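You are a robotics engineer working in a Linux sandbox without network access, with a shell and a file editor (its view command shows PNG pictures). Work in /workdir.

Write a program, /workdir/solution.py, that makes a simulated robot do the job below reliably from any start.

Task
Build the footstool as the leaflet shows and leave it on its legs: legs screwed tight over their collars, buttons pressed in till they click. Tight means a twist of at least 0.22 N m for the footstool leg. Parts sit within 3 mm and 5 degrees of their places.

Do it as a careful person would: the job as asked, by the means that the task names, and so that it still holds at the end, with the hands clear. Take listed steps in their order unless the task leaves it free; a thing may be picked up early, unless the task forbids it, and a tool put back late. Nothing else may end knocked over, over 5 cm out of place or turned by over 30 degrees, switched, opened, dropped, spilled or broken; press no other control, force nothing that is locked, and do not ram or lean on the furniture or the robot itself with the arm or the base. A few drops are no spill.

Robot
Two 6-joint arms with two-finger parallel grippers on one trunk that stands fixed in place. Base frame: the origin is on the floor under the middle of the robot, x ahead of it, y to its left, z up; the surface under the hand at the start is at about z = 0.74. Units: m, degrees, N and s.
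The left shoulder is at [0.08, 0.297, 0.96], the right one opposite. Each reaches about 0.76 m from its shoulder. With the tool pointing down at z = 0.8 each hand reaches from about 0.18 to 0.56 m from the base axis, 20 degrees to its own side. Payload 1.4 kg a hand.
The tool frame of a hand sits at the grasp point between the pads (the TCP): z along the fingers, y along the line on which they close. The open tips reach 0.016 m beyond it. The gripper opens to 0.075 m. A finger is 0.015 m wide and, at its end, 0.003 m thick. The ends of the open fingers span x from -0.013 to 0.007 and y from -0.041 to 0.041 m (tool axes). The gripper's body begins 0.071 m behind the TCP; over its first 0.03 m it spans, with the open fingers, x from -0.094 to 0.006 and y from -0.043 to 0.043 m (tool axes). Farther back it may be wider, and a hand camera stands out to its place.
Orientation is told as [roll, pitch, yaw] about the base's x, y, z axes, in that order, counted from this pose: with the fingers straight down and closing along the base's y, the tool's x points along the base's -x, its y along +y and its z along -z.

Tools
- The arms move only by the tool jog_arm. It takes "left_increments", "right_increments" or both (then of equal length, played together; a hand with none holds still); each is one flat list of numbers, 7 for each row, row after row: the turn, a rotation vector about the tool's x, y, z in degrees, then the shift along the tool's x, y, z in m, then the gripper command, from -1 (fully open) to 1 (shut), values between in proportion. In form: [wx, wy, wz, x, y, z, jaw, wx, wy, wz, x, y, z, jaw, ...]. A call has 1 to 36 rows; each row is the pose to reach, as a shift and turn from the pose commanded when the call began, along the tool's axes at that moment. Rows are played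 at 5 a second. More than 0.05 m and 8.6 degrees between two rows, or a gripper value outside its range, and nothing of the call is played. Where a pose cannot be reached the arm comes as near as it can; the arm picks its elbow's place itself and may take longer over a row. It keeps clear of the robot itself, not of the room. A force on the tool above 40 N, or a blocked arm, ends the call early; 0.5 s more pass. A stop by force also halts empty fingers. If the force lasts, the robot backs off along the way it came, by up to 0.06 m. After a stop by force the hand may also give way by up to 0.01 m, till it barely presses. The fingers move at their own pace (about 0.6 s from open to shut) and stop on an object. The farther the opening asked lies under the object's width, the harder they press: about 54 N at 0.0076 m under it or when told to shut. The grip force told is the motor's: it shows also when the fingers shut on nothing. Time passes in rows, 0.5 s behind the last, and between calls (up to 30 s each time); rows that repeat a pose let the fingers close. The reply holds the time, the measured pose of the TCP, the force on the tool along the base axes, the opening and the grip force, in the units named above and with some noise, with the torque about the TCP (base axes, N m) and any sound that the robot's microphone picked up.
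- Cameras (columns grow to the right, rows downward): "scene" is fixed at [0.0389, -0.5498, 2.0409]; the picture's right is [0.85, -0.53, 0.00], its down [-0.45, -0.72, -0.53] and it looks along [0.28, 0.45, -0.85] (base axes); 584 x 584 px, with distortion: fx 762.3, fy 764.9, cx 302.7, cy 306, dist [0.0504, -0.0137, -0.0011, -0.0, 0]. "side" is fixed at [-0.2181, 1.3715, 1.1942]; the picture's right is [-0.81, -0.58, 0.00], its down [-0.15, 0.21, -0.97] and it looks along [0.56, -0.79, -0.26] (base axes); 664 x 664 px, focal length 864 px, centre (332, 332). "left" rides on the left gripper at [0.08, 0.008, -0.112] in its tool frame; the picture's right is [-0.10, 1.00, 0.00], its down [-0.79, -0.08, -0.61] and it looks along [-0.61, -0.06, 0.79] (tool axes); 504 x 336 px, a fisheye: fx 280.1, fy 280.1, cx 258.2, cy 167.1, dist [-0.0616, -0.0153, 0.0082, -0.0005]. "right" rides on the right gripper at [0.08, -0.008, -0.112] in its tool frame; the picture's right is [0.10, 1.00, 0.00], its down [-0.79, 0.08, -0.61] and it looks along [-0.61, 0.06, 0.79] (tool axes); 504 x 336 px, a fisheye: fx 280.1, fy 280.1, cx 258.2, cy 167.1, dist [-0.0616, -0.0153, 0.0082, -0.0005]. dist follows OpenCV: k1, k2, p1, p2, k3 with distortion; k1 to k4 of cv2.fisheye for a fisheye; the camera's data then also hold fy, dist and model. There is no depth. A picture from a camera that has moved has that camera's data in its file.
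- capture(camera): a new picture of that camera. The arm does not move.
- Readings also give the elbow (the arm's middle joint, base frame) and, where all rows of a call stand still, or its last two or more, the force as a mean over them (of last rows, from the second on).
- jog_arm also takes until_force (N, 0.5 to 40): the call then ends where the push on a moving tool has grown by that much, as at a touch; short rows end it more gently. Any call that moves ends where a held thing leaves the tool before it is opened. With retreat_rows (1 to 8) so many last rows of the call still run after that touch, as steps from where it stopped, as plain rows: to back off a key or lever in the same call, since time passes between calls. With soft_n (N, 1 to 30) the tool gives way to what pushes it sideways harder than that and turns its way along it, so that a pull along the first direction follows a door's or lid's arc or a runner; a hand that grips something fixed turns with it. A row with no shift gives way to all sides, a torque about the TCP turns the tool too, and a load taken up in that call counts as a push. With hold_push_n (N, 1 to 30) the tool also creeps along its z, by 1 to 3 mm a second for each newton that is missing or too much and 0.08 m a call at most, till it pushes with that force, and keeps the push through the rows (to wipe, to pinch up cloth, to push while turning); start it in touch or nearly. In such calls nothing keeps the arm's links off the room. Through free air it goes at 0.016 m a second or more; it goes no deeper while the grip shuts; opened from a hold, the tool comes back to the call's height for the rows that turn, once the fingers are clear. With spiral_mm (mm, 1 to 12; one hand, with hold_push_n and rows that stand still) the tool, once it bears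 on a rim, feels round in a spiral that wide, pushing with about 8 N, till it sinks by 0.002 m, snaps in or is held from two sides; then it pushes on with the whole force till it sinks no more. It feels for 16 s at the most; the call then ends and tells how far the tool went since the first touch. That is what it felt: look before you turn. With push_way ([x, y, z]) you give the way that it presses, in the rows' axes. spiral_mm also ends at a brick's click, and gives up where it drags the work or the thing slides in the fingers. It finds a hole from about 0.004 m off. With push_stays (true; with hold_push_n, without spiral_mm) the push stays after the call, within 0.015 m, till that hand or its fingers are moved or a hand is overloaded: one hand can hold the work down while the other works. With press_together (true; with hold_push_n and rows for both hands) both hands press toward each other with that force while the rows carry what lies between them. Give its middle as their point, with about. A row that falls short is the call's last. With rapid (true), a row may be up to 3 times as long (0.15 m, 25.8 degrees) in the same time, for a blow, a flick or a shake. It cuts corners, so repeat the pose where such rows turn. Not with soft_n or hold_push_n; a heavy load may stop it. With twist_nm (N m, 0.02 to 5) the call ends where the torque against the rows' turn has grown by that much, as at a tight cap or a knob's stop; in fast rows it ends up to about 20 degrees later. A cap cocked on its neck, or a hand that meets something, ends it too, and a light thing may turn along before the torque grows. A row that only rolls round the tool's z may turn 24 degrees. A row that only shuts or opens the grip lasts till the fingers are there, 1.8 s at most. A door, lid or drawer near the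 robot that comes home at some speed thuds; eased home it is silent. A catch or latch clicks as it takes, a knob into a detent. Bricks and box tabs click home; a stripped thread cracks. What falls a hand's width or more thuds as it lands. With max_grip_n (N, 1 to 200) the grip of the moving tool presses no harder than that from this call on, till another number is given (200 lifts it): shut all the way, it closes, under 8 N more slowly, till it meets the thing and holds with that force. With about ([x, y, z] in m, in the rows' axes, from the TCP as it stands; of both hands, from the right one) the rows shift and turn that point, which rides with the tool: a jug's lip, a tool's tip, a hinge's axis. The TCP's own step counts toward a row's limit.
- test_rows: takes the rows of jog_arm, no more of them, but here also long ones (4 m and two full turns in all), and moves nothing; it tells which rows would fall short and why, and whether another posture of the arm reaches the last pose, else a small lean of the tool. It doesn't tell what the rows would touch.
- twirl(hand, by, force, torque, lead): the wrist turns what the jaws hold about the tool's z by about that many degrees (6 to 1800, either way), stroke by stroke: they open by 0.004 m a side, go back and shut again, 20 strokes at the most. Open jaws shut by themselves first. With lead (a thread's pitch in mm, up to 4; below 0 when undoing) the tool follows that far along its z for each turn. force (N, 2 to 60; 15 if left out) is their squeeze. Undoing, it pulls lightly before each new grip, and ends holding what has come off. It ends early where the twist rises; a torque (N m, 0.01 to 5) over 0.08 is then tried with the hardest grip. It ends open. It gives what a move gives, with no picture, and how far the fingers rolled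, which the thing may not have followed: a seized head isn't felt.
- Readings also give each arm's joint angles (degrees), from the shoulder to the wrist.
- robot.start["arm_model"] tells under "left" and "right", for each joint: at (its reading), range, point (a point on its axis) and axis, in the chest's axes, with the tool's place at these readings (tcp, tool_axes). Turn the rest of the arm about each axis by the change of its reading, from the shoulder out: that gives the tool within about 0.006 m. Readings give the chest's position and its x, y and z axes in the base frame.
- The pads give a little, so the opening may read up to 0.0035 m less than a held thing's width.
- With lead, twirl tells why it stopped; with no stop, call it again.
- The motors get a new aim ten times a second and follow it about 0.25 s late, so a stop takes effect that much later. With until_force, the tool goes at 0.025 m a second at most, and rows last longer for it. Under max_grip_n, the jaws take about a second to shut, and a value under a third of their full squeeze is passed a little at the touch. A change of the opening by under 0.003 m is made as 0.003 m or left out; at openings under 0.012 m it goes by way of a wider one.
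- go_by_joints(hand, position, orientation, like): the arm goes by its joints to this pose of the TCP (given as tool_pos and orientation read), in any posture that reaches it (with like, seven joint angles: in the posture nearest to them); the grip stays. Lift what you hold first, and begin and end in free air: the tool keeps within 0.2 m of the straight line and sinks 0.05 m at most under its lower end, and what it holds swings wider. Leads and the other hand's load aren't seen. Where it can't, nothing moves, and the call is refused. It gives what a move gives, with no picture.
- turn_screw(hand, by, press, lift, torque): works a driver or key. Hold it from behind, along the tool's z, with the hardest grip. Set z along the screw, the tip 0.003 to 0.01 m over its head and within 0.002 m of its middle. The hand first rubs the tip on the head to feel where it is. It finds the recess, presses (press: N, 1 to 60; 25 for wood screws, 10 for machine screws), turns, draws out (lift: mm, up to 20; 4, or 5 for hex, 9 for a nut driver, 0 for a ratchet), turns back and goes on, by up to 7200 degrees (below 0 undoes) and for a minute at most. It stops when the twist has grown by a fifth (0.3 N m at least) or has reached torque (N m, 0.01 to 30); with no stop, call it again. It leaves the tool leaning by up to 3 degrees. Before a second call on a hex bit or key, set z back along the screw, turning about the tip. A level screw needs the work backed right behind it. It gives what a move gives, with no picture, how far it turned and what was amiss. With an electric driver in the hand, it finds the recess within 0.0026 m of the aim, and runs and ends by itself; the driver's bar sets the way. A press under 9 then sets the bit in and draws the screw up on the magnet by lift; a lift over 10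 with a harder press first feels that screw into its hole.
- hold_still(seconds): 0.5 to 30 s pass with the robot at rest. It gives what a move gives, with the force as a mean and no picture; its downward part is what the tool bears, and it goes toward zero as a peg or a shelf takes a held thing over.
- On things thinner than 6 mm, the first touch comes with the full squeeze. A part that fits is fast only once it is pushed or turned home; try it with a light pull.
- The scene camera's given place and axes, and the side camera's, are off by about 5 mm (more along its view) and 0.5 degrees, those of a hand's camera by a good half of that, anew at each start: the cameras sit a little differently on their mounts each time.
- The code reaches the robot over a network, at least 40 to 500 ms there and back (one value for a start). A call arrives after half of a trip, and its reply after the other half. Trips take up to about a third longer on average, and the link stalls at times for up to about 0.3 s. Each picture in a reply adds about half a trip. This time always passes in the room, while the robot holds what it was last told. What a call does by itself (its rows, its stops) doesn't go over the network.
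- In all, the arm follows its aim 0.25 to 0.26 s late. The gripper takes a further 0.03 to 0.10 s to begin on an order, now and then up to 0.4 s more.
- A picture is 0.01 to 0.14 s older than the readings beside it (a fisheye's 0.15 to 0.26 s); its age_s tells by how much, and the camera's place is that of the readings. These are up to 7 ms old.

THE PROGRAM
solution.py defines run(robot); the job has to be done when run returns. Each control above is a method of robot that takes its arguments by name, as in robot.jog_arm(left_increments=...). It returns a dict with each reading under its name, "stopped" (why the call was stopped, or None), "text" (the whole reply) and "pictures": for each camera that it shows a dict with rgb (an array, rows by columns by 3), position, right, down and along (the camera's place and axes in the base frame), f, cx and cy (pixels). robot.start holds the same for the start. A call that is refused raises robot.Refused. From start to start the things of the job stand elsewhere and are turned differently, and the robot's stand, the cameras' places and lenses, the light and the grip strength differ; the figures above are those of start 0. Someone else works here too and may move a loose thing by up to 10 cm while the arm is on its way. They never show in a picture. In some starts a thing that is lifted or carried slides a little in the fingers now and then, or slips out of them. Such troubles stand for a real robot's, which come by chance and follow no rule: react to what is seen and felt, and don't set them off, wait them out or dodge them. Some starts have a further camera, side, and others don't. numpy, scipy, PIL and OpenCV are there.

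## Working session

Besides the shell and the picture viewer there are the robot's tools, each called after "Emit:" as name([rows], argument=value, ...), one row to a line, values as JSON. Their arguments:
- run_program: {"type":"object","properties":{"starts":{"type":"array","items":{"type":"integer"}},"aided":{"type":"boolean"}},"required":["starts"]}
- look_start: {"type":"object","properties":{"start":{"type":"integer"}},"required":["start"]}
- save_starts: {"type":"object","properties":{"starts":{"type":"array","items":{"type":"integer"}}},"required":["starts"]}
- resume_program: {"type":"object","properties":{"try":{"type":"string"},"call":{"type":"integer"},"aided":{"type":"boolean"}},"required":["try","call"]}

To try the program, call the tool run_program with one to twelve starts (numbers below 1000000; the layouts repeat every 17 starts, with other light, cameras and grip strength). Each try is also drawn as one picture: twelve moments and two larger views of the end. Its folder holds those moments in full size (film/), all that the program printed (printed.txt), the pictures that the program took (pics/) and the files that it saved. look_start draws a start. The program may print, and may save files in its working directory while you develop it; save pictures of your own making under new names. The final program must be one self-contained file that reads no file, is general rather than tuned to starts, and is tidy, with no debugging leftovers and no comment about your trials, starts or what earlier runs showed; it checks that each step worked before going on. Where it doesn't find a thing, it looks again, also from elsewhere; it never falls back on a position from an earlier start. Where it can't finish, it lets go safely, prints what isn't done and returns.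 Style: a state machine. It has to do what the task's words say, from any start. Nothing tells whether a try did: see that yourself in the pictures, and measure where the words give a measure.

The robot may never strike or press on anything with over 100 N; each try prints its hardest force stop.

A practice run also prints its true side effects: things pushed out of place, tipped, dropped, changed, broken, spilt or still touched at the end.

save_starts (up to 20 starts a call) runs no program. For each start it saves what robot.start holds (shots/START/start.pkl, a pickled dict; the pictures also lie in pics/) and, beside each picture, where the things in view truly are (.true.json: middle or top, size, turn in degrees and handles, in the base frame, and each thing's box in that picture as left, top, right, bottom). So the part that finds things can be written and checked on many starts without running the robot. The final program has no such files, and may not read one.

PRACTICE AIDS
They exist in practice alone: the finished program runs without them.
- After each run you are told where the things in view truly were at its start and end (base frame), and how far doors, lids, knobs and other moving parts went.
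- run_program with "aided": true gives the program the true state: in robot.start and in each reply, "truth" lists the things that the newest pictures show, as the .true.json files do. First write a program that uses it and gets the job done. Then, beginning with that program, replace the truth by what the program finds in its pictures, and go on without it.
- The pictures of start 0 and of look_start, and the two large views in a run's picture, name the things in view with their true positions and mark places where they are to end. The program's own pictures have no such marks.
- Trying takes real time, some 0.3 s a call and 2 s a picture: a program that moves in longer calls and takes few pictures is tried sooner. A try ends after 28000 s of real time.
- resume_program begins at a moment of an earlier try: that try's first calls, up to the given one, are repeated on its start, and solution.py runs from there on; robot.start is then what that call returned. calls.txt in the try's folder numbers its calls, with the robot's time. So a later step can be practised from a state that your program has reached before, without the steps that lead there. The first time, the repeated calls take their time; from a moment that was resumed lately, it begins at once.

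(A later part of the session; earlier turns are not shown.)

```bash
cd /workdir/dev; sed -n 330,610p src/60_handle.py
```

```text
        as_it_is = self.onward(part, part.pose, end) - self.shoved[part.shape] / 2
        if as_it_is < {SLAT: 12, PAD: 8}.get(part.shape, np.inf):
            return False
        shoving = Shoving(self, part)
        shove = shoving.best(end, 60)
        if shove.cost < as_it_is - 1:
            self.shoved[part.shape] += 1
            shoving.run(shove)
        return shove.cost < as_it_is - 1

    def pick(self, move):
        """Look at the part from close by, go to it, shut the fingers on it and lift it."""
        world, arm, part, grasps = self.world, move.arm, move.part, GRASPS[move.part.shape]
        low = part.place[2] < TABLE + 0.1
        bearing = 5 * MM * low if part.shape is PAD else 1.5 * MM * min(part.mishaps, 3)
        part.mishaps += 1
        hands = grasps.placed(move.grasp, part.pose)
        self.travel(arm, shifted(hands.entry, 0.012 * (1 - hands.back[2]) * Z), grasps.opening)
        self.make_sure(arm, part)
        self.close_in(arm, part.pose @ move.grasp.open, max(grasps.lift - 0.022, 0.016) * hands.back, bearing)
        if part.shape is BUTTON:
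            self.take_fine_aim(move)
        arm.move, arm.heard, before = move, [], part.pose
        if low or part.shape is not PAD:
            self.homes[part.shape] = before
        if part.shape is PAD:
            self.scoop(move, hands.back)
        arm.grip(0, max_grip_n=grasps.squeeze)
        print("grip", arm.opening, arm.reply[arm.side + "_grip_force"])  # DEV
        if abs(arm.opening + 1.5 * MM - move.width) > 4.5 * MM:
            world.put(part, None, before, RESTING)
            raise Trouble(f"the fingers missed the {part}")
        if np.allclose(move.grasp.open, move.grasp.shut):
            T = shifted(part.pose, -(inv(arm.pose) @ part.pose @ move.grasp.shut)[1, 3] * arm.pose[:3, 1])
        else:
            T = arm.pose @ inv(move.grasp.shut)
        world.put(part, arm, T, IN_HAND * (2.5 if part.shape is PAD else 1))
        arm.held, arm.burden_at = part, carry(part.local, grasps.centre)
        if part.shape in (LEG, BUTTON):
            arm.grip(0, max_grip_n=200)
        arm.gripped = arm.opening
        self.bear(arm, 0.8 * grasps.weight)
        arm.glide(shifted(arm.pose, 0.035 * Z), 0.012 * arm.pace(), burden=grasps.weight, partly=True)
        print("lifted", gap(before, part.pose) / U6, arm.force, arm.gripped, arm.opening)  # DEV
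        self.see_hold(arm)
        print("seen", gap(before, part.pose) / U6)  # DEV
        part.mishaps -= 1

    def bear(self, arm, burden):
        """Take up a weight or give it up, little by little, without moving."""
        rows = int(norm(burden - arm.burden) / 1.5)
        if rows:
            arm.follow([arm.posture] * rows, burden=burden, free=False, rest=0)

    def scoop(self, move, back):
        """With one finger under the pad's edge, tip the pad until it lies flat on that finger."""
        move.arm.burden_at = NIP
        move.part.local = tipping(PAD, move.part.pose, back) @ move.part.pose
        T = shifted(move.part.pose @ move.grasp.shut, -0.014 * Z - 0.008 * back)
        move.arm.glide(T, 0.006, burden=0.45 * GRASPS[PAD].weight, free=False, partly=True)

    def close_in(self, arm, T, off, bearing):
        """Take the open fingers to a grasp, taking aim once more this far short of it. They may bear on the table."""
        arm.glide(shifted(T, off))
        if unit(off)[2] > 0.7:
            arm.nudge(NIP, carry(T, NIP), 1.5 * MM)
        else:
            arm.settle(shifted(T, off), 1.5 * MM)
        if bearing:
            self.lower(arm, bearing)
        arm.glide(shifted(arm.pose, arm.miss(T) @ unit(off) * unit(off) - bearing * Z), 0.008, free=False)
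        arm.home_in(T, -bearing * Z)
        print("grasp miss", arm.miss(T) / MM)  # DEV

    def take_fine_aim(self, move):
        """Look once more with the fingers round a small part, and centre them on it."""
        arm, part = move.arm, move.part
        if self.look(arm, part):
            T = part.pose @ move.grasp.open
            arm.home_in(T)
            arm.nudge(NIP, carry(T, NIP), MM * (1 + ramp(lean(T), 35 * DEG, 60 * DEG)))
            if arm.miss(T)[2] < -2 * MM:
                self.lower(arm, -arm.miss(T)[2])
            print("fine miss", arm.miss(T) / MM)  # DEV
        elif part.misses:
            self.make_sure(arm, part)

    def see_hold(self, arm, *others):
        """See how the part sits in the fingers, where it may have slid. Tells whether that could be seen."""
        part, world, down = arm.held, self.world, -Z
        if part.shape.taper:  # The fingers close in as it slides along its axis.
            low, high, wide, narrow = part.shape.taper
            slid = (arm.gripped - arm.opening) / 2 * (high - low) / (wide - narrow)
            down = down + part.pose[:3, 2] * part.pose[2, 2]
            if slid > 4 * MM:
                part.local, arm.gripped = part.local @ pose(-slid * Z), arm.opening
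                world.doubt(part, 4 * SLID)
        self.look(arm, part, *others)
        match = self.view.seen.get(part, 0.6 if part in self.view.missed else 1)
        if match < 0.8:
            swung = arm.pose @ pose(NIP, ry(np.array([0, -14, 14, -30, 30]) * DEG)) @ shifted(part.local, -NIP)
            sunk = np.arange(0, min(0.045, part.shape.radius) * norm(down) + MM, 0.008)
            guesses = np.vstack([shifted(swung, by * unit(down)) for by in sunk])
            world.find_again(self.view, part, guesses, 3 * SLID, match + 0.1)
            print("slid", match, self.view.seen.get(part), gap(inv(arm.move.grasp.shut), part.local) / U6, arm.opening)  # DEV
        return part not in self.view.missed

    def check_hold(self, arm, *bearer):
        """Make sure that the part is still held well, and that its bearer-to-be is there."""
        part = arm.held
        for _ in range(2):
            if self.see_hold(arm, *bearer) and all(self.view.seen.keys() & {one, *self.world.family(one)} for one in bearer):
                if bearer and norm(carry(inv(part.local), NIP) - carry(arm.move.grasp.shut, NIP)) > 0.022:
                    raise Trouble(f"the {part} has slid far in the fingers")
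                return
        for one in self.view.missed.intersection(bearer):
            one.misses += 1
        raise Trouble(f"the {part} or its place is not seen as expected")

    def present_grasp(self, arm):
        return arm.move.grasp.at(inv(arm.move.grasp.shut @ arm.held.local))

    def best_turn(self, arm, T, aim="fitted"):
        """Of the poses in which the held part looks as at this one, the one that the hand reaches best.
        A button that has turned a little in the fingers may be left to lean."""
        part, grasps, options = arm.held, GRASPS[arm.held.shape], []
        present, planned = self.present_grasp(arm), arm.move.grasp
        slant = pose(part.shape.foot, (planned.shut @ part.local)[:3, :3]) @ pose(-part.shape.foot)
        ways = [(present, 0, np.eye(4)), (planned, 2, slant) if part.shape is BUTTON else (planned, 100, np.eye(4))]
        for grasp, cost, slant in ways[:1 + (norm(gap(present.shut, planned.shut)[3:]) < 9 * DEG)]:
            turned = grasp.at(grasps.turns)
            costs = cost + grasps.cramped(Space(self.world, arm, alone=True), turned, T, aim)
            costs += 0.1 * np.nan_to_num(np.abs(arm.reach(T @ turned.shut) - arm.posture)[:, 5])
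            options.append((costs.min(), T @ grasps.turns[costs.argmin()] @ slant))
        cost, best = min(options, key=lambda option: option[0])
        if cost == np.inf:
            raise Trouble(f"as it sits in the hand, the {part} cannot be brought to {np.round(T[:3, 3], 3)}")
        return best

    def put_down(self, arm, T):
        """Stand the held part on the table. A hand that holds it from one side lets the far side touch first."""
        part, T = arm.held, self.best_turn(arm, T, "put")
        back = GRASPS[part.shape].placed(self.present_grasp(arm), T).back
        landing = tipping(part.shape, T, back) @ T
        self.travel(arm, shifted(landing, 0.03 * Z) @ inv(part.local))
        seen = self.see_hold(arm)
        if seen:
            above = shifted(landing, (0.008 + 0.04 * part.shape.radius) * Z)
            arm.glide(above @ inv(part.local), 0.012 * arm.pace(), partly=True)
        for near, stride in ((1.5 * MM, 0.012), (8 * MM, 0.02)):
            height = np.inf
            while near < part.place[2] - landing[2, 3] < height - 2.5 * MM:
                height = part.place[2] - landing[2, 3]
                self.lower(arm, min(height + near / 1.5, stride))
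        print("put down", gap(landing, part.pose) / U6, arm.force)  # DEV
        if seen and part.place[2] - landing[2, 3] > 0.011 + 0.01 * part.mishaps:
            self.last_known.append(T[:3, 3] * [1, 1, 0] + TABLE * Z)
            raise Trouble(f"something lies in the way of the {part}")
        T = moved(T, gap(landing, part.pose) * [1, 1, 0, 0, 0, 1])
        if GRASPS[part.shape].bulky:
            self.let_down(arm, T, back)
        else:
            self.release(arm, None, T, TOPPLED.spread if lean(T) > 20 * DEG else RESTING)

    def let_down(self, arm, T, back):
        """Tip a bulky part into its resting pose as far as the hand can go along, and let it sink the rest."""
        part, grasps = arm.held, GRASPS[arm.held.shape]
        hands = grasps.placed(self.present_grasp(arm), T)
        self.bear(arm, 0.3 * grasps.weight)
        arc = arm.reach(np.array([tipping(part.shape, T, back, angle) for angle in np.linspace(TIP, 0, 14)]) @ hands.shut)
        count = int(np.cumprod(Space(self.world, arm).room(arc, grasps.opening, load=False) > 0).sum())
        arm.follow([arm.posture, *arc[1:count]], burden=np.zeros(3), free=False)
        print("let down", count, gap(T, part.pose) / U6, arm.force)  # DEV
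        arm.held = None
        self.world.put(part, None, T, RESTING * [2, 2, 2, 1, 1, 1])
        for opening in np.linspace(arm.opening, grasps.opening, 4)[1:]:
            arm.grip(opening)
        arm.glide(shifted(arm.pose, arm.miss(hands.open)), 0.005, free=False, partly=True)
        arm.glide(shifted(arm.pose, 0.025 * back), 0.008, free=False, partly=True)
        arm.glide(hands.entry, 0.008, free=False, partly=True)
        self.make_sure(arm, part)
        print("released", gap(T, part.pose) / U6, true_button(arm))  # DEV

    def hover(self, arm, bearer, seat, off):
        """Bring the held part's lowest point exactly this far off its seat, going by what the camera shows."""
        part = arm.held
        T = shifted(bearer.pose @ seat, off) @ inv(part.local)
        arm.glide(T, 0.006)
        arm.settle(T, point=carry(part.local, part.shape.foot))
        self.check_hold(arm, bearer)
        print("in hand", part.local[:3, 3] / MM, "lean %.1f" % (lean(part.pose) / DEG), gap(bearer.pose @ seat, part.pose)[:3] / MM, true_button(arm))  # DEV
        arm.nudge(carry(part.local, part.shape.foot), carry(bearer.pose @ seat, part.shape.foot) + off)

    def lower(self, arm, by):
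        arm.glide(shifted(arm.pose, -by * Z), 0.003, free=False, partly=True)

    def feel_in(self, arm, T, rim):
        """Bear lightly on the rim and rub across the hole till the part sinks. Tells whether it has."""
        part = arm.held
        goal = carry(T, part.shape.foot) + (rim - 6 * MM) * Z
        self.lower(arm, carry(part.pose, part.shape.foot)[2] - goal[2])
        beyond, last = 0.0, np.zeros(3)
        for strokes_left in range(7)[::-1]:
            way = goal - carry(part.pose, part.shape.foot)
            print("  feel", -way / MM, arm.force, true_button(arm))  # DEV
            beyond = min(beyond + 2.5 * MM, 0.011) if norm(way - last) < 1.5 * MM else 5 * MM
            if way[2] > -2.5 * MM or norm(way[:2]) > 0.012 or not strokes_left:
                return way[2] > -2.5 * MM and norm(way[:2]) < 5 * MM
            ahead, last = unit((way + self.dice.normal(0, 0.4 * MM, 3)) * [1, 1, 0]), way
            stroke = np.arange(0, norm(way[:2]) + beyond, 1.5 * MM)[:, None] * ahead + way * Z
            arm.follow(arm.reach(shifted(arm.pose, stroke)), free=False)

    def rub(self, arm, start, along, width, has_sunk):
        """Zigzag the hand about a pose, quickly along one way and slowly across it, till the held part has sunk."""
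        phases = np.linspace(0, 2 * np.pi, 71)[1:, None]
        path = 0.7 * width * np.sin(10 * phases) * along + width * np.sin(phases) * cross(Z, unit(along))
        for piece in np.split(path, 5):
            if not has_sunk():
                arm.follow(arm.reach(shifted(start, piece)), free=False)

    def press(self, arm, point, forces):
        """Bear down at a point of the hand, harder and harder till there is a click. Gives its height under that load."""
        T, arm.burden_at = arm.pose, point
        for force in forces:
            if not arm.clicked():
                with suppress(Trouble):  # A hand that bears hard on something may count as blocked.
                    arm.follow([arm.reach(T)] * 2, burden=force * Z, free=False)
                print("  press", force, arm.miss(T) / MM, arm.force, true_button(arm))  # DEV
        height = carry(arm.pose, point)[2]
        arm.follow([arm.posture] * 2, burden=np.zeros(3), free=False, rest=0)
        return height

    def sink(self, arm, T, rim, rest):
        """Lower a part that has passed its rim; a button is pushed on. Tells whether it went well down."""
        part = arm.held
        self.lower(arm, part.place[2] - T[2, 3] - rest)
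        print("lowered", gap(T, part.pose) / U6, arm.force, true_button(arm))  # DEV
        if part.shape is BUTTON:
            return self.press(arm, carry(part.local, -0.008 * Z), [10]) + 0.008 < T[2, 3] + 4.5 * MM or arm.clicked()
        return part.place[2] < T[2, 3] + rim - 4.5 * MM

    def insert(self, arm, bearer, seat, rim, rest=0.0):
        """Lower the held part past a rim this high over its seat, down to where it comes to rest, and let go."""
        part, world, hole = arm.held, self.world, tuple(seat[:2, 3])
        seat = inv(bearer.pose) @ self.best_turn(arm, bearer.pose @ seat)
        outward = unit(((bearer.pose @ seat)[:3, 3] - ROOT[arm.side]) * [1, 1, 0])
        self.travel(arm, shifted(bearer.pose @ seat, (rim + 0.02) * Z) @ inv(part.local))
        world.doubt(bearer, SETTLED * (bearer.shape is FOOTSTOOL))
        self.check_hold(arm, bearer)
        world.tried_holes.add(hole)
        for nearer, width in np.array([[0, 0], [1.2, 0], [0, 4], [1.2, 5], [-1, 6]]) * MM:
            self.hover(arm, bearer, seat, (rim + 3.5 * MM) * Z - nearer * outward)
            T = bearer.pose @ seat
            sunk = self.feel_in(arm, T, rim)
            if width and not sunk:
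                level = part.place[2] - 3 * MM
                start = pose([*T[:2, 3], level], T[:3, :3]) @ inv(part.local)
                self.rub(arm, start, 2 * outward, width, lambda: part.place[2] < level)
                print("rubbed")  # DEV
                sunk = self.feel_in(arm, T, rim)
            world.doubt(bearer, SETTLED if bearer.shape is FOOTSTOOL else 0.5 * NUDGED)
            if (sunk or part.shape is BUTTON and arm.clicked()) and self.sink(arm, T, rim, rest):
                return self.release(arm, bearer, shifted(T, rest * Z), SEATED)
            world.doubt(part, SLID)
            arm.glide(shifted(arm.pose, 0.01 * Z), partly=True)
        raise Trouble(f"the {part} does not go in")

    def release(self, arm, bearer, T, spread):
        """Open the fingers and draw them off; the part stays at this pose, give or take."""
        self.bear(arm, np.zeros(3))
        arm.follow([arm.posture], burden=np.zeros(3), free=False, rest=0)
        part, arm.held = arm.held, None
        self.world.put(part, bearer, T, spread)
        seat = part.local
        arm.grip(arm.opening + 0.014)
        self.rise(arm, GRASPS[part.shape].lift)
        if not self.is_there(arm, part) or bearer and norm((part.local - seat)[:2, 3]) > 3 * MM:
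            self.lose(part)
            raise Trouble(f"the {part} did not stay where it was put")
        print("released", gap(T, part.pose) / U6, true_button(arm))  # DEV
```

```bash
cd /workdir/dev; cat src/35_search.py; cat tmp.py
```

```text
# ---------------------------------------------------------------- finding things

CELL = 0.003
CHART = grid(0.08 + CELL * np.arange(312), -0.75 + CELL * np.arange(600), [TABLE]).reshape(312, 600, 3)
ASKEW = np.r_[[4 * MM] * 3, [12 * DEG] * 3]
PROPPED = np.r_[[8 * MM] * 3, [3 * DEG] * 3]
TIP = 19 * DEG


def tipping(shape, T, back, angle=TIP):
    """The motion that raises a resting part on the side that lies this way, while its far edge stays down."""
    R = Rotation.from_rotvec(angle * cross(back, Z).reshape(-1, 3)).as_matrix().reshape(back.shape + (3,))
    corners = carry(T, shape.corners)
    heel = corners[(R[..., 2, :] @ corners.T).argmin(-1)]
    return pose(heel * [1, 1, 0] + corners[:, 2].min() * Z - (R @ heel[..., None])[..., 0], R)


class Lie:
    """A way for a part to lie on the table or on another, with the levels at which its cross-sections are looked for."""

    def __init__(self, shape, tilt, height, levels, headings=(0,), spread=RESTING, axis=1, on=None):
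        self.shape, self.tilt, self.levels, self.spread = shape, tilt, levels, spread
        self.on = on or (COLLAR if shape is BUTTON else None)
        self.poses = pose(height * Z, rz(np.array(headings) * DEG) @ turn(axis, tilt * DEG))

    def stencil(self, T, level):
        """Weights that are high where a colour fills the cross-section and not what surrounds it."""
        half = int((self.shape.radius + 0.012) / CELL)
        steps = CELL * np.arange(-half, half + 1)
        inside = self.shape.distance(carry(inv(T), grid(steps, steps, [level]))) < -0.5 * MM
        inside = np.uint8(inside.reshape(len(steps), -1))
        around = cv2.dilate(inside, disc(9)) - cv2.dilate(inside, disc(3))
        return np.float32(inside / inside.sum() - around / around.sum())


HALF_TURN, FULL_TURN = np.arange(0, 180, 5), np.arange(0, 360, 8)
TOPPLED = Lie(BUTTON, 45, 0.0135, [0.0135], np.arange(0, 360, 45), RESTING * [1, 1, 3, 12, 12, 6])
UPTURNED = Lie(BUTTON, 180, 0.004, [0.004], spread=RESTING * [1, 1, 3, 30, 30, 1])
FALLEN = Lie(LEG, 93.3, 0.0162, [0.016], FULL_TURN, RESTING * [1, 1, 2, 4, 4, 2])
FLAT = Lie(SLAT, 0, 0.0055, [0.008], HALF_TURN)
LIES = (Lie(FRAME, 180, FRAME_HALF, [0.02], HALF_TURN),
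        Lie(STOOL, 0, 0.1505, [0.158], HALF_TURN),
        Lie(STOOL, 180, FRAME_HALF, [0.02, 0.1], HALF_TURN),
        Lie(STOOL, 86.1, 0.1006, [0.02, 0.1, 0.175], FULL_TURN, axis=0),
        Lie(STOOL, 86.1, 0.1405, [0.02, 0.14, 0.255], FULL_TURN),
        Lie(FOOTSTOOL, 0, 0.1855, [0.2], HALF_TURN),
        Lie(PAD, 0, 0.0325, [0.045], HALF_TURN),
        Lie(RACK, 0, 0.009, [0.014], HALF_TURN),
        FLAT,
        Lie(LEG, 0, 0.065, [0.012, 0.06, 0.12]),
        FALLEN,
        Lie(COLLAR, 0, 0.004, [0.006]),
        Lie(BUTTON, 0, 0.018, [0.018]),
        Lie(BUTTON, 0, 0.026, [0.026]),
        TOPPLED,
        Lie(BUTTON, 90, 0.013, [0.013], np.arange(0, 360, 30), RESTING * [1, 1, 3, 12, 12, 5]),
        UPTURNED,
        Lie(BUTTON, 0, 0.024, [0.024], spread=ASKEW))
# After a fall a part may also lie on another or lean against it.
ODD_LIES = (Lie(SLAT, 0, 0.0605, [0.063], HALF_TURN, RESTING * [1, 1, 8, 12, 12, 1], on=PAD),
            Lie(PAD, 0, 0.192, [0.205], HALF_TURN, ASKEW * [1, 1, 1, 0.3, 0.3, 0.3], on=STOOL),
            Lie(SLAT, 0, 0.168, [0.17], HALF_TURN, ASKEW / 2),
            *(Lie(SLAT, tilt, height, [height], FULL_TURN, ASKEW, axis=0) for tilt, height in ((12, 0.022), (30, 0.045))),
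            *(Lie(LEG, tilt, height, [height], FULL_TURN, ASKEW)
              for tilt, height in ((77, 0.034), (110, 0.034), (93.3, 0.04), (60, 0.05), (127, 0.049))),
            Lie(COLLAR, 0, 0.029, [0.031], spread=ASKEW, on=FRAME),
            Lie(COLLAR, 0, 0.018, [0.02], spread=ASKEW, on=RACK),
            Lie(BUTTON, 45, 0.0315, [0.0315], np.arange(0, 360, 45), ASKEW, on=RACK))


def prism(outline, low, high, up=Z):
    """A body that rises from the convex hull of points on the table."""
    corners = cv2.convexHull(np.float32(outline[:, :2]))
    corners = np.pad(cv2.approxPolyDP(corners, 0.004, True)[:, 0], ((0, 0), (0, 1)))
    normals, corners = cross(np.roll(corners, -1, 0) - corners, up), corners + low * Z
    return Solid(np.vstack([corners, corners + (high - low) * up]), np.vstack([normals, Z, -Z]))


def obstacle(solid):
    return Shape("obstacle", None, [solid], [np.zeros((0, 10))]), np.eye(4)


class Search:
    """Finds things by laying pictures over one another, as if seen from above."""

    def __init__(self, world, views, lies=LIES):
        self.world, self.views, self.lies = world, views, lies

    def spread_out(self, level):
        """For each view, the pixels of the chart's cells at a level, and how well it sees them."""
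        coarse = cv2.resize(CHART, None, fx=0.25, fy=0.25) + level * Z
        for view in self.views:
            data = np.dstack([view.project(coarse), norm(coarse - view.pose[:3, 3])])
            data = cv2.resize(np.float32(data), None, fx=4, fy=4)
            pixels, distance = data[..., :2], data[..., 2]
            yield view, pixels, view.free(pixels) * (distance < 0.65) * (0.3 / distance) ** 2

    def covered(self, view, but):
        """The pixels that known parts account for."""
        mask = np.zeros_like(view.gripper)
        for part in set(self.world.parts) - set(but):
            for solid in part.shape.solids:
                corners = carry(part.pose, solid.corners)
                pixels = view.project((corners + corners[:, None]).reshape(-1, 3) / 2 if len(corners) < 9 else corners)
                if view.inside(pixels, -80).any():
                    cv2.fillConvexPoly(mask, cv2.convexHull(np.int32(pixels.round())), 1)
        return cv2.dilate(mask, disc(5))

    def layer(self, colour, level, covered):
        total, weights = 0.02, 0.1
        for view, pixels, weight in self.spread_out(level):
            weight = weight * (sample(covered[view], pixels, cv2.INTER_NEAREST) == 0)
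            total = total + weight * (view.shows("warm", pixels) + view.shows(colour, pixels)) / 2
            weights = weights + weight
        return np.float32(total / weights)

    def bare_table(self):
        votes = sum((weight > 0) * view.shows("table", pixels) for view, pixels, weight in self.spread_out(0))
        bare = cv2.morphologyEx(np.uint8(votes > 0.9), cv2.MORPH_OPEN, disc(5))
        _, labels, stats, _ = cv2.connectedComponentsWithStats(bare)
        return bare, labels == 1 + stats[1:, cv2.CC_STAT_AREA].argmax()

    def find_table(self):
        self.world.table = prism(CHART[self.bare_table()[1]], 0, 2)

    def find_fixtures(self):
        """What else covers a good piece of the table is the leaflet, which leans back. It is kept clear of."""
        cells = CHART.reshape(-1, 3)
        unknown = (self.bare_table()[0].ravel() == 0) & (self.world.table.distance(cells) < 0)
        for shape, T in self.world.bodies():
            unknown[unknown] = shape.distance(carry(inv(T), cells[unknown])) > 0.02
        unknown = cv2.morphologyEx(np.uint8(unknown.reshape(CHART.shape[:2])), cv2.MORPH_OPEN, np.ones((19, 19)))
        _, labels, stats, _ = cv2.connectedComponentsWithStats(unknown)
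        for label in 1 + np.flatnonzero(stats[1:, cv2.CC_STAT_AREA] * CELL ** 2 > 0.02):
            solid = prism(CHART[labels == label], TABLE, TABLE + 0.3, Z + 0.3 * X)
            if all(solid.distance(part.place) > 0 for part in self.world.parts):
                self.world.fixtures.append(obstacle(solid))

    def confirm(self, shape, T, spread):
        """Fit a part that is thought to lie here to the views that show it best. Gives its match and pose."""
        others = self.world.bodies()
        ranks = []
        for view in self.views:
            distance = norm(T[:3, 3] - view.pose[:3, 3])
            if distance < 0.6 + shape.radius and view.inside(view.project(T[:3, 3]), -1000 * shape.radius):
                share = Trace(view, shape, T, others).share
                ranks += [(share / distance, view)] * int(share > 0.3)
        P, own, matches = np.diag(spread ** 2), np.diag(np.repeat([1.0 * MM, 0.3 * DEG], 3) ** 2), []
        for _, view in sorted(ranks, key=lambda rank: -rank[0])[:4]:
            trace = Trace(view, shape, T, others)
            if trace.fit(P + own):
                H = trace.rows
                S = H @ (P + own) @ H.T + np.eye(6)
                gain = np.linalg.solve(S, H @ P).T
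                T, P = moved(T, gain @ trace.misfit), P - gain @ H @ P
                trace.match -= 0.005 * trace.misfit @ np.linalg.solve(S, trace.misfit)
            matches.append(trace.match)
        return (sum(matches) + 0.15) / (len(matches) + 0.3) * (len(matches) > 1 or spread[2] < MM), T

    def is_free(self, shape, T, overlap=np.inf):
        """Whether a part could be here: on the table or on another part, and not within something else."""
        bodies, skin = self.world.bodies() + self.world.fixtures, carry(T, shape.skin)
        borne = skin[:, 2].min() < TABLE + 0.03 or room_around(skin[None], np.zeros(1), self.world.bodies())[0] < 0.012
        return borne and self.world.table.distance(T[:3, 3]) < 0 and all(
            other.distance(carry(inv(at), T[:3, 3])) > (7 * MM if other is shape else -MM)
            and other.distance(carry(inv(at) @ T, shape.solids[0].corners)).min() > -overlap for other, at in bodies)

    def spots(self, lie):
        """The poses in which a part may lie this way, by the colours alone, a few for each spot."""
        shape, covered = lie.shape, {view: self.covered(view, self.world.of(lie.on)) for view in self.views}
        layers = [self.layer(shape.colour, level, covered) for level in lie.levels]
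        merit, which = np.zeros(CHART.shape[:2]), np.zeros(CHART.shape[:2], int)
        for i, T in enumerate([pose(lie.poses[0, :3, 3])] if shape is BUTTON else lie.poses):
            fill = np.mean([cv2.filter2D(layer, -1, lie.stencil(T, level))
                            for layer, level in zip(layers, lie.levels)], 0)
            merit, which = np.maximum(merit, fill), np.where(fill > merit, i, which)
        for _ in range(self.world.missing(shape) + 8):
            cell = np.unravel_index(merit.argmax(), merit.shape)
            if merit[cell] > 0.22:
                yield shifted(lie.poses if shape is BUTTON else lie.poses[[which[cell]]], CHART[cell])
            cv2.circle(merit, (int(cell[1]), int(cell[0])), int(min(0.03, shape.radius) / CELL), 0, -1)

    def find(self, *shapes, least):
        """Enter the parts of these shapes that are missing from the world and show in the views."""
        found, fits = [], []

        def take(match, shape, T, spread):
            if match > least and self.world.missing(shape) and self.is_free(shape, T, 2.5 * MM + spread[2]):
                print("  find", shape.name, "tilt %d" % (lean(T) / DEG), T[:3, 3] / MM, "match %.2f" % match)  # DEV
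                found.append(self.world.add(shape, T, spread))

        def weigh(shape, guesses, spread):
            if self.world.missing(shape) and self.is_free(shape, guesses[0]):
                match, T = max((self.confirm(shape, T, spread) for T in guesses), key=lambda fit: fit[0])
                for lie in self.lies:
                    if lie.shape is shape is SLAT and not lie.tilt and abs(TABLE + lie.poses[0, 2, 3] - T[2, 3]) < 2 * MM:
                        T, spread = pose(T[:3, 3], rz(heading(T))), lie.spread
                fits.append((match - 0.04 * (spread is not RESTING), shape, T, spread))
                if fits[-1][0] > 0.85:
                    take(*fits.pop())
                fits.sort(key=lambda fit: -fit[0])

        for shape in shapes:
            for lie in (lie for lie in self.lies if lie.shape is shape and self.world.missing(shape)):
                for guesses in self.spots(lie):
                    weigh(shape, guesses, lie.spread)
        for _, shape, T, _ in [fit for fit in fits if fit[1] in self.world.unsafe][:2]:  # It may have fallen on something.
            weigh(shape, np.vstack([tipping(shape, T, ring(8), angle * DEG) @ T for angle in (5, 11)]), PROPPED)
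        for fit in fits:
            take(*fit)
        return found

    def find_all(self, least=0.68):
        return [part for shapes in ((FRAME, STOOL, FOOTSTOOL, PAD, RACK), (LEG, SLAT), (BUTTON, COLLAR),
                                   (LEG, COLLAR, BUTTON))
                for part in self.find(*shapes, least=least)]
exec(open('/workdir/dev/looks.py').read())
P=builtins.print
g=GRASPS[PAD]
def name(r):
    G=g.all.pick((r,0)); s=G.shut; long=abs(s[1,3])>.085 and abs(G.back[1])>.5
    return '%s as%+.0f sl%+.0f roll%+.0f p%.0f own%.1f'%('L' if long else 'S',100*(s[0,3] if long else s[1,3]),np.arcsin(cross(G.back,s[:3,2])[2])/DEG,s[2,1],lean(G.open)/DEG,g.costs[r])
for k in (8,5):
    job=load('/workdir/dev/jobs/%d_pad.pkl'%k); w=job.world; pad=w.of(PAD)[0]; arm=job.arms[1]
    end=job.fits(pad,job.frame.pose@SEATS[PAD][0]); e=end[arm].min(1)
    P(k,'end best',[(name(r),round(e[r],1)) for r in np.argsort(e)[:4]], np.isfinite(e).sum())
    t=time.time(); s=Shoving(job,pad); P(len(s.shoves),time.time()-t)
    L=s.later[arm]; 
    for i in np.argsort(L.min(0))[:8]:
        r=L[:,i].argmin(); P('  start',gap(pad.pose,s.shoves[i].poses[-1])[[0,1,5]]/U6[[0,1,5]],name(r),'%.1f end %.1f'%(L[r,i],e[r]),s.is_free(s.shoves[i]),'%.1f'%s.by_hand(s.shoves[i]._replace(cost=0),arm).cost)
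    L=L+e[:,None]
    for i in np.argsort(L.min(0))[:8]:
        r=L[:,i].argmin(); P('  total',gap(pad.pose,s.shoves[i].poses[-1])[[0,1,5]]/U6[[0,1,5]],name(r),'%.1f end %.1f'%(L[r,i],e[r]),s.is_free(s.shoves[i]),'%.1f'%s.by_hand(s.shoves[i]._replace(cost=0),arm).cost,'%.1f'%job.onward(pad,s.shoves[i].poses[-1],end))
```

```bash
cd /workdir/dev; cat src/55_scout.py; cat t_dev.py; cat build.sh
```

```text
# ---------------------------------------------------------------- looking around

# Hand poses from which the whole table is seen: x, y, z, roll, pitch, yaw.
LOOKOUTS = {
    "right": [(0.32, -0.12, 0.97, 0, 0, 15), (0.42, -0.02, 0.95, -10, -5, 80), (0.5, -0.16, 0.96, 8, -25, 15),
              (0.42, -0.1, 0.96, 14, 5, -65), (0.4, -0.33, 0.97, 6, -3, -90), (0.25, -0.35, 0.98, 5, 8, 0),
              (0.42, -0.45, 0.96, -12, 5, 75), (0.49, -0.27, 0.95, -22, 0, 90)],
    "left": [(0.32, 0.08, 0.97, 0, 0, -25), (0.4, 0, 0.95, 8, 0, -85), (0.49, 0.1, 0.96, -8, -25, -35),
             (0.41, 0.36, 0.98, 12, 8, -95), (0.25, 0.33, 0.98, -5, 8, -5), (0.43, 0.16, 0.96, -14, 5, 70),
             (0.4, 0.46, 0.98, -8, -5, 85), (0.28, 0.58, 0.98, 12, 0, 10)]}
ALL_ROUND = rz(np.arange(0, 360, 15) * DEG)
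NUDGED = np.r_[MM, MM, 0, 0, 0, 0.5 * DEG]
SETTLED = np.r_[1.5 * MM, 1.5 * MM, 0.5 * MM, 0.2 * DEG, 0.2 * DEG, 0.7 * DEG]
SLID = np.r_[[MM] * 3, [2 * DEG] * 3]


def lookouts(arm):
    return [pose(row[:3], Rotation.from_euler("xyz", row[3:], degrees=True).as_matrix())
            for row in LOOKOUTS[arm.side]]


def stiff(arm, T, *burden):
    """A cost for hand poses near the joints' limits or near where the arm was stopped; infinite out of reach."""
    postures = arm.reach(T)
    room = arm.room(postures, *burden)
    stopped = sum(1.5 * ramp(norm((postures - q)[..., :5]), 30 * DEG, 10 * DEG) for q in arm.stops)
    return np.where(room > 1.6 * DEG, np.exp(-np.abs(room) / (10 * DEG)) + 6 * ramp(room, 6 * DEG, 0) + stopped, np.inf)


def huddled(arm, T, opening):
    """A cost for hand poses that the robot, going by its readings, takes to be too near its own body."""
    middles, radii = arm_balls(arm, np.nan_to_num(arm.reach(T)) - arm.errors.values[Errors.ZERO], opening)
    room = room_around(middles, radii, [(PLATFORM, arm.errors.stand())])
    return 2 * ramp(room, 0.028, 0.018) + 8 * ramp(room, 0.018, 0.004)


class Scout:
    """Moves the hands about and keeps the world up to date with what their cameras show."""

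    def __init__(self, robot):
        self.arms = [Arm(robot, side) for side in LOOKOUTS]
        self.world = World(self.arms)
        self.dice = np.random.default_rng(0)
        self.last_known, self.homes, self.shoved = [], {}, Counter()
        self.troubles, self.setbacks = (Trouble, ValueError, robot.Refused), 0

    def survey(self):
        """Look over the table from well above it; learn the arms' errors and find the parts."""
        world, views = self.world, []
        self.arms[1].swing(PARKED[self.arms[1].side], jaw=OPEN)
        for arm in self.arms:
            own = []
            for T in lookouts(arm):
                arm.swing(inverse(arm.side, T), jaw=OPEN)
                own.append(arm.look())
            arm.swing(PARKED[arm.side])
            find_mount(arm, own)
            world.enter(arm.errors)
            views += own
        calibrate(world.belief, views)
        search = Search(world, views)
        search.find_table()
        for shapes in ((FRAME, RACK), (FRAME, RACK, PAD, SLAT, LEG)):
            search.find(*shapes, least=0.62)
            for view in views:
                world.observe(view)
        search.find_fixtures()
        search.find_all()

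    def look(self, arm, *wanted):
        """Take a picture. Tells whether it shows the wanted parts, if need be a little off their places."""
        world = self.world
        self.view = arm.look()
        before = keep_view(self, arm)  # DEV
        for holder in self.arms:
            if holder.held:
                world.doubt(holder.held, 0.25 * SLID)
        world.observe(self.view)
        for part in wanted:
            if part in self.view.missed:
                world.doubt(part, 5 * (NUDGED if part.bearer is None else SLID))
                world.match(self.view, part)
        for part in [part for part in self.view.missed if part.bearer is None and part.shape.radius > 0.1]:
            if world.find_again(self.view, part, [part.pose], RESTING * [3, 3, 1, 1, 1, 2], 0.85):
                print("  found again", part)  # DEV
        log_view(self, arm, before)  # DEV
        return self.view.seen.keys() >= set(wanted)

    def park(self, arm):
        if norm(arm.posture - PARKED[arm.side]) > 12 * DEG:
            self.go(arm, PARKED[arm.side])

    def go(self, arm, posture, opening=None, **options):
        if arm.room(posture) <= 1.5 * DEG:
            raise Trouble(f"the {arm.side} arm cannot reach its goal")
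        route = Space(self.world, arm).route(arm.posture, posture, max(arm.opening, opening or 0))
        arm.swing(*route, jaw=opening, pace=arm.pace(), **options)

    def travel(self, arm, T, opening=None, **options):
        """Take a hand to a pose by a free way; the other arm, if idle, gets out of the way first."""
        for other in self.arms:
            if other is not arm and not other.held:
                self.park(other)
        self.go(arm, arm.reach(T), opening, **options)

    def rise(self, arm, by):
        arm.glide(Space(self.world, arm).way_off(arm.pose, by, arm.opening))

    def vantage(self, point, distance, earlier=(), slant=0.0):
        """A hand and a free pose from which its camera sees a point, unlike the earlier poses."""
        R = np.vstack([ALL_ROUND @ ry(pitch * DEG) for pitch in (10, -10, -30, -45, -60, -75)])
        T = np.vstack([pose(point + (distance + more) * R[:, :, 2], R) for more in (0, 0.05, 0.1, 0.16)])
        costs = 1.5 * (lean(T) - slant) ** 2 + 10 * norm(T[:, :3, 3] - point) + 0.2 * self.dice.random(len(T))
        for other in earlier:
            costs += 2 * ramp(norm((T - other) @ [-0.08, 0, 0.112, 1]), 0.16, 0)
        options = []
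        for arm in (arm for arm in self.arms if not arm.held):
            postures = arm.reach(T)
            space = Space(self.world, arm, alone=not any(a.held for a in self.arms))
            free = space.room(postures, OPEN) > 0.03
            total = np.where(free, costs + stiff(arm, T) + 0.25 * norm(postures - arm.posture), np.inf)
            options.append((total.min(), arm, T[total.argmin()]))
        cost, arm, T = min(options, key=lambda option: option[0])
        if not np.isfinite(cost):
            raise Trouble(f"no hand can look at {np.round(point, 2)}")
        return arm, T

    def is_there(self, arm, part):
        """Look at a part. A button does not stand out on the pad; it is there unless its hole shows."""
        return self.look(arm, part) or part in self.world.fitted(BUTTON) and part not in self.view.missed

    def make_sure(self, arm, part):
        if not self.is_there(arm, part):
            self.lose(part)
            raise Trouble(f"the {part} is not where it should be")

    def inspect(self, part, distance):
        arm, T = self.vantage(part.place, distance)
        self.travel(arm, T, OPEN)
        self.make_sure(arm, part)

    def lose(self, part):
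        print("lost sight of the", part)
        self.last_known.append(part.place * [1, 1, 0] + TABLE * Z)
        self.world.lose(part)

    def search_poses(self):
        """Where to look from: round the places where things were lost, then over the whole table."""
        for point in self.last_known[::-1]:
            earlier = []
            for _ in range(3):
                arm, T = self.vantage(point, 0.22, earlier)
                earlier.append(T)
                yield arm, T
        for arm in self.arms:
            for T in lookouts(arm):
                T = moved(T, self.dice.normal(0, 1, 6) * [0.02, 0.03, 0, 0.05, 0.05, 0.1])
                if Space(self.world, arm, alone=True).room(arm.reach(T[None]), OPEN)[0] > 0.03:
                    yield arm, T

    def search(self, *shapes):
        """Look until no part of these shapes is missing, or there is nowhere left to look from."""
        views = []
        for arm, T in self.search_poses():
            self.travel(arm, T, OPEN)
            self.look(arm)
            views.append(self.view)
            self.world.find_seated(self.view)
            if len(views) > 1:
                Search(self.world, views[-5:], LIES + ODD_LIES).find_all(max(0.68, 0.9 - 0.04 * len(views)))
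            if not any(map(self.world.missing, shapes)):
                break
        self.last_known = []


# ---- DEV helpers
import pickle, time, glob, builtins, traceback
np.set_printoptions(precision=2,suppress=True,linewidth=190)
U6=np.repeat([MM,DEG],3)
LOG=open('log.txt','w')
def print(*a,**k):
    builtins.print(*a,file=LOG,flush=True)
class Rec:
    def __init__(s,r,n=0): s.r=r; s.n=n; s.start=r.start; s.Refused=r.Refused; s.truth=r.start.get('truth'); s.t=r.start.get('time',0)
    def __getattr__(s,n):
        def f(**k):
            s.n+=1
            x=getattr(s.r,n)(**k); s.truth=x.get('truth',s.truth); s.t=x.get('time',s.t); return x
        return f
def dump(obj,path):
    names={id(v):k for k,v in globals().items() if (isinstance(v,type) and v.__module__==__name__) or isinstance(v,(Shape,np.ndarray))}
    class P(pickle.Pickler):
        def persistent_id(s,o): return 'ROBOT' if isinstance(o,Rec) or getattr(o,'__name__','')=='Refused' else names.get(id(o))
    with open(path,'wb') as f: P(f,4).dump(obj)
class OldMove:
    def __new__(c,*a): return Move(*a) if len(a)==6 else Move(np.inf)
def load(path,robot=None):
    class U(pickle.Unpickler):
        def persistent_load(s,k): return robot if k=='ROBOT' else OldMove if k=='Move' else globals()[k]
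    Part.turned=0.0; Part.presses=0
    x=U(open(path,'rb')).load(); w=(x[0] if isinstance(x,tuple) else x).world
    w.kit={**KIT,**getattr(w,'kit',{})}; w.__dict__.setdefault('stranded',[]); w.__dict__.setdefault('unsafe',{}); w.__dict__.setdefault('tried_holes',set()); [a.__dict__.setdefault('stops',[]) for a in w.arms]
    j=x[0] if isinstance(x,tuple) else x
    for k,v in dict(homes={},setbacks=0,shoved=Counter()).items(): j.__dict__.setdefault(k,v)
    j.troubles=(Trouble,ValueError,robot.Refused if robot else FloatingPointError)
    return x
class Halt(Exception): pass
CFG=dict(until=None,limit=1e9)
def checkpoint(job,state):
    r=job.arms[0].robot; r.hold_still(seconds=.5); v=job.__dict__.pop('view',None)
    dump((job,state),'state_%d_%.1f.pkl'%(r.n,r.t)); job.view=v
    print('=== %s call %d t %.0f cpu %.0f'%(state,r.n,r.t,time.process_time()))
    CFG['last']=(state,r.n,r.t)
    if state==CFG['until'] or time.time()-CFG['t0']>CFG['limit']: raise Halt
def keep_view(job,a):
    v=job.view; s,c=v.smooth,v.colours; v.smooth=v.colours=None
    dump(job,'look%03d.pkl'%a.robot.n); v.smooth,v.colours=s,c
    return a.pose
def revive(path):
    job=load(path); v=job.view; v.traces={}; v.locate(); v.smooth=cv2.GaussianBlur(np.float32(v.rgb),(0,0),0.7)
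    v.colours=colour_maps(np.log(v.smooth+4),np.median(v.arm.greys[-12:],0)); return job
def log_view(job,a,before):
    v=job.view; n=a.robot.n
    print(' see',n,a.side[0],gap(before,a.pose)[:3]/MM,' '.join('%s%s:%.2f/%.0f'%('' if t.ok else '!',p.shape.name.split()[-1][:3],t.match,getattr(t,'surprise',-1)) for p,t in v.traces.items() if not t.ok or t.surprise>25 or p is a.held))
    z=2; im=cv2.resize(np.clip(v.rgb*min(2.2,200/np.percentile(v.rgb,97)),0,255).astype(np.uint8),None,fx=z,fy=z,interpolation=cv2.INTER_CUBIC)
    for p,t in v.traces.items():
        if len(t.points):
            for u in v.project(carry(p.pose,t.points)): cv2.circle(im,tuple(np.round(((u+.5)*z-.5)*16).astype(int)),10,(0,255,0) if t.ok else (255,0,0),-1,cv2.LINE_AA,4)
    cv2.imwrite('o%03d.jpg'%n,im[...,::-1],[cv2.IMWRITE_JPEG_QUALITY,90])
def true_of(robot,name):
    return [t for t in getattr(robot,'truth',None) or [] if name in t['name']]
def true_gap(s):
    a,b=true_of(s.arm.robot,'pad'),true_of(s.arm.robot,'frame')
    return 'true %s yaw %.0f tilt %s'%((np.array(a[0]['centre'])-b[0]['centre'])*1000,wrap(a[0]['yaw']-b[0]['yaw'],180),a[0].get('tilt')) if a and b else ''
def true_button(arm):
    p=true_of(arm.robot,'pad'); bs=[b for b in true_of(arm.robot,'button') if 'rack' not in b['name'] and norm(np.subtract(b['centre'],arm.pose[:3,3]))<.075]
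    if not p or not bs: return ''
    b=min(bs,key=lambda b:norm(np.subtract(b['centre'],arm.pose[:3,3]))); h=carry(pose(np.add(p[0]['centre'],.005*Z),rz(p[0]['yaw']*DEG)),PAD.holes); d=b['centre']-h
    return 'TRUE %s tilt %s'%(np.round(d[norm(d).argmin()]*1000),b['tilt'])
def shortcut():
    # no collars, one stroke a leg
    SEATS[COLLAR]=SEATS[COLLAR][:0]
    up=[shifted(s,-0.0038*Z) for s in SEATS[LEG]]
    STOOL.__init__('stool',FRAME,[(LEG,s) for s in up]); FOOTSTOOL.__init__('footstool',PAD,[(sh,inv(SEATS[PAD][0])@T) for sh,T in STOOL.pieces])
    old=Screwing.stroke
    def stroke(s):
        old(s); s.leg.fast=s.leg.turned>190*DEG
    Screwing.stroke=stroke
def begin(robot):
    CFG['t0']=time.time(); exec(open('/workdir/dev/cfg.py').read(),CFG)
    if CFG.get('short'): shortcut()
    if not robot.start.get('time'): return Job(Rec(robot)),'survey'
    F=[f for r in CFG['runs'] for f in glob.glob('/workdir/runs/%s*/state_*.pkl'%r)]
    F=[f for f in F if abs(float(f[:-4].split('_')[-1])-robot.start['time'])<3]
    def off(f): return abs(float(f[:-4].split('_')[-1])-robot.start['time'])*.001+sum(norm(np.subtract(a.reply[a.side+'_tool_pos'],robot.start[a.side+'_tool_pos'])) for a in load(f)[0].arms)
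    f=min(F,key=off); builtins.print('resumed',f,'%.4f'%off(f))
    return load(f,Rec(robot,int(f.split('_')[-2])))
def run(robot):
    job,state=begin(robot)
    try: globals().get('experiment',lambda j,s:j.run(s))(job,state)
    except Halt: pass
    except Exception: print(traceback.format_exc()); builtins.print(traceback.format_exc()[-600:])
    builtins.print('ended',CFG.get('last'),'t',job.arms[0].robot.t,'real %.0f cpu %.0f'%(time.time()-CFG['t0'],time.process_time()))
#!/bin/bash
cd /workdir/dev; cat src/*.py > lib.py; cat lib.py "$@" > ../solution.py; python -m pyflakes ../solution.py 2>/dev/null; cd ..; python -c "import solution"
```

```bash
cd /workdir/dev; cat src/30_world.py | sed -n 1,186p; grep -h "^lifted" ../runs/035_start7[1-3]/log.txt | tail -24 | awk '{print $(NF-1),$NF}' | tr '\n' ';'
```

```text
# ---------------------------------------------------------------- what is known of the table

# The kinds of things, in the order in which a picture is searched for them, and how many there are at first.
KIT = {FRAME: 1, STOOL: 0, FOOTSTOOL: 0, RACK: 1, SLAT: 2, PAD: 1, LEG: 4, BUTTON: 8, COLLAR: 4}
RESTING = np.r_[4 * MM, 4 * MM, 0.25 * MM, 0.12 * DEG, 0.12 * DEG, 3 * DEG]
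SEATED = np.r_[[0.6 * MM] * 3, [0.6 * DEG] * 3]
SKEWED = np.r_[5 * MM, 2 * MM, 5 * MM, [10 * DEG] * 3]
END_FOR_END = rz(np.array([0, np.pi]))


class World:
    """The parts, where they are believed to be, and how sure that is."""

    def __init__(self, arms):
        self.arms, self.parts, self.belief = arms, [], Belief()
        self.table, self.kit, self.stranded, self.tried_holes = None, dict(KIT), [], set()
        self.fixtures, self.unsafe = [(PLATFORM, np.eye(4))], {}

    def enter(self, errors):
        """Start an arm's estimate: amid its room, the fingertips lie near where they are read."""
        self.belief.forget(errors, errors.spread)
        middle = np.array([0.42, 0.26 * SIDE[errors.side], 0.88])
        posture = inverse(errors.side, pose(middle)), np.zeros(6)
        H = self.belief.effects([(errors, errors.hand_effects(middle, *posture)[:3])])
        self.belief.update(H / (2 * MM), (middle - errors.hand(*posture)[:3, 3]) / (2 * MM))

    def add(self, shape, T, spread=RESTING):
        """Enter a part. If it is one that was lost from sight, what it bore comes back with it."""
        part = Part(shape, T)
        self.parts.append(part)
        self.belief.forget(part, spread)
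        self.unsafe.pop(shape, None)
        for rider in [rider for rider in self.stranded if rider.bearer.shape is shape]:
            part.local = T @ pose(R=END_FOR_END[int(T[:3, 0] @ rider.bearer.pose[:3, 0] < 0)])
            rider.bearer = part
            self.stranded.remove(rider)
            self.parts.append(rider)
            self.belief.forget(rider, SEATED)
        return part

    def remove(self, gone):
        self.parts = [part for part in self.parts if part not in gone]
        self.belief.drop(gone)

    def lose(self, part):
        """Strike a part out. Till a large one is found again, the room where it may lie is kept clear of."""
        part.local, part.bearer = part.pose, None
        reach, height = part.shape.radius + 0.02, min(1.25 * np.ptp(part.shape.corners[:, 2]), 0.205)
        if part.shape.radius > 0.15:
            self.unsafe[part.shape] = obstacle(cone(0, TABLE + height, reach, reach, part.place * [1, 1, 0]))
        self.stranded += self.family(part)
        self.remove([part] + self.family(part))

    def unite(self, part, shape):
        """From now on a part and all that it is joined to count as one, of this shape."""
        pieces = [part.bearer or part] + self.family(part.bearer or part)
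        for piece in pieces:
            self.kit[piece.shape] -= 1
        self.put(part, None, part.pose, np.minimum(RESTING, 2 * SEATED))
        self.remove(set(pieces) - {part})
        part.shape = shape
        self.kit[shape] += 1

    def doubt(self, part, spread):
        """The part may have shifted and turned by this much: along the base's axes, or a hand's and about its nip."""
        held = part.bearer in self.arms
        A = lever(part.local[:3, 3] - NIP) if held else np.kron(np.eye(2), part.base()[:3, :3].T)
        self.belief.blur(part, A @ np.diag(spread ** 2) @ A.T)

    def of(self, shape):
        return [part for part in self.parts if part.shape is shape]

    def missing(self, shape):
        return self.kit[shape] - sum(part.shape is shape for part in self.parts + self.stranded)

    def fitted(self, shape):
        return [part for part in self.of(shape) if isinstance(part.bearer, Part)]

    def open_seats(self, shape):
        return [seat for seat in SEATS[shape]
                if all(norm(part.local[:3, 3] - seat[:3, 3]) > 0.02 for part in self.fitted(shape))]

    def bodies(self, *but):
        return [(part.shape, part.pose) for part in self.parts if part not in but]

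    def family(self, item):
        """The parts that a hand or a part bears, and those that they bear."""
        borne = [part for part in self.parts if part.bearer is item]
        return borne + [more for part in borne for more in self.family(part)]

    def put(self, part, bearer, T, spread):
        """From now on the part is at this pose, give or take, and goes along with its bearer."""
        part.bearer = bearer
        part.local = inv(part.base()) @ T
        self.belief.forget(part, np.zeros(6))
        self.doubt(part, spread)

    def effects(self, item, point):
        """How the values of the belief move a part or a hand, as a twist about a point."""
        if item is None:
            return []
        if isinstance(item, Arm):
            return [(item.errors, item.errors.hand_effects(point, item.q, item.slack, item.load_torques()))]
        own = lever(point - item.place) @ np.kron(np.eye(2), item.base()[:3, :3])
        return [(item, own)] + self.effects(item.bearer, point)

    def seen_from(self, view, part):
        own = (view.arm.errors, -lever(part.place - view.pose[:3, 3]) @ view.effects)
        return self.belief.effects([own] + self.effects(part, part.place))

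    def observe(self, view):
        """Correct the belief by a picture, and note in the view which parts it shows and which it should."""
        self.belief.enter_posture(view)
        view.traces = {}  # DEV
        for part in sorted(self.parts, key=lambda part: (part.bearer in self.arms, list(KIT).index(part.shape))):
            self.match(view, part)

    def find_again(self, view, part, guesses, spread, least=0.7):
        """Look for a part at each of these poses, give or take. Tells whether it is at one of them."""
        others, best = self.bodies(part, *self.family(part)) + self.fixtures, None
        for T in guesses:
            trace = Trace(view, part.shape, T, others)
            if trace.share > 0.3 and trace.fit(np.diag(spread ** 2)) and trace.match > (best.match if best else least):
                best = trace
        if best:
            self.put(part, part.bearer, moved(best.start, best.twist), spread)
        return bool(best) and self.match(view, part)

    def covers_hole(self, view, button):
        """Whether the picture shows that the hole under a button is covered."""
        pad = button.bearer
        off, covered = eyelet(view, pad.pose, np.r_[button.local[:2, 3], PAD_HALF]) if pad in view.seen else (None, False)
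        if covered:
            button.misses, view.seen[button] = 0, 1.0
        elif off is not None:
            button.misses += 1
            view.missed.add(button)
        return covered

    def find_seated(self, view):
        """Enter a missing button where the picture shows a hole covered that one has been brought to."""
        for stool in view.seen.keys() & self.of(FOOTSTOOL):
            for seat in self.open_seats(BUTTON):
                hole = (*seat[:2, 3], PAD_HALF)
                if self.missing(BUTTON) and hole[:2] in self.tried_holes and eyelet(view, stool.pose, np.array(hole))[1]:
                    self.tried_holes.remove(hole[:2])
                    self.put(self.add(BUTTON, seat), stool, stool.pose @ seat, SEATED)

    def match(self, view, part):
        """Correct the belief by one part's outline, if the picture shows it about where it is expected."""
        view.locate()
        distance = norm(part.place - view.pose[:3, 3]) - part.shape.radius
        if distance > 0.55:
            return False
        if part.shape is BUTTON and isinstance(part.bearer, Part):
            return self.covers_hole(view, part)
        large = part.shape.radius > 0.1
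        trace = Trace(view, part.shape, part.pose, self.bodies(part) + self.fixtures)
        if trace.contour.sum() < 8 or trace.share < 0.3 and not large:
            return False
        H, P = self.seen_from(view, part), self.belief.P.copy()
        fits = trace.fit(2 * H @ P @ H.T)
        if trace.match < 0.85 and part.bearer in self.arms and part.shape in (PAD, SLAT):
            self.doubt(part, SKEWED)
            other = Trace(view, part.shape, part.pose, trace.others)
            if other.fit(2 * H @ self.belief.P @ H.T, from_afar=True) and other.match > max(trace.match + 0.05, 0.75):
                trace, fits, P = other, True, self.belief.P
            self.belief.P = P
        view.traces[part] = trace  # DEV
        trace.ok = False  # DEV
        if fits:
            S = trace.rows @ H @ P @ H.T @ trace.rows.T + np.eye(6)
            trace.surprise = trace.misfit @ np.linalg.solve(S, trace.misfit)
            if trace.surprise < 60:
                self.belief.update(trace.rows @ H, trace.misfit)
                view.locate()
                part.misses = 0
                view.seen[part] = trace.match
                view.missed.discard(part)
                trace.ok = True  # DEV
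                return True
        view.missed.add(part)
        part.misses += bool(trace.share > (0.3 if large else 0.7) and distance < 0.36 and trace.bare > 0.4)
        return False
0.0308 0.0308;0.0316 0.0316;0.0311 0.0311;0.0313 0.0313;0.0308 0.0308;0.0316 0.0316;0.0321 0.0321;0.04 0.04;0.0248 0.0248;0.04 0.04;0.0389 0.0389;0.0389 0.0389;0.0451 0.0448;0.0448 0.0446;0.0454 0.0446;0.024 0.024;0.0246 0.0246;0.0246 0.0246;0.024 0.024;0.0243 0.0243;0.024 0.024;0.0246 0.0246;0.0246 0.0246;0.0246 0.0246;
```

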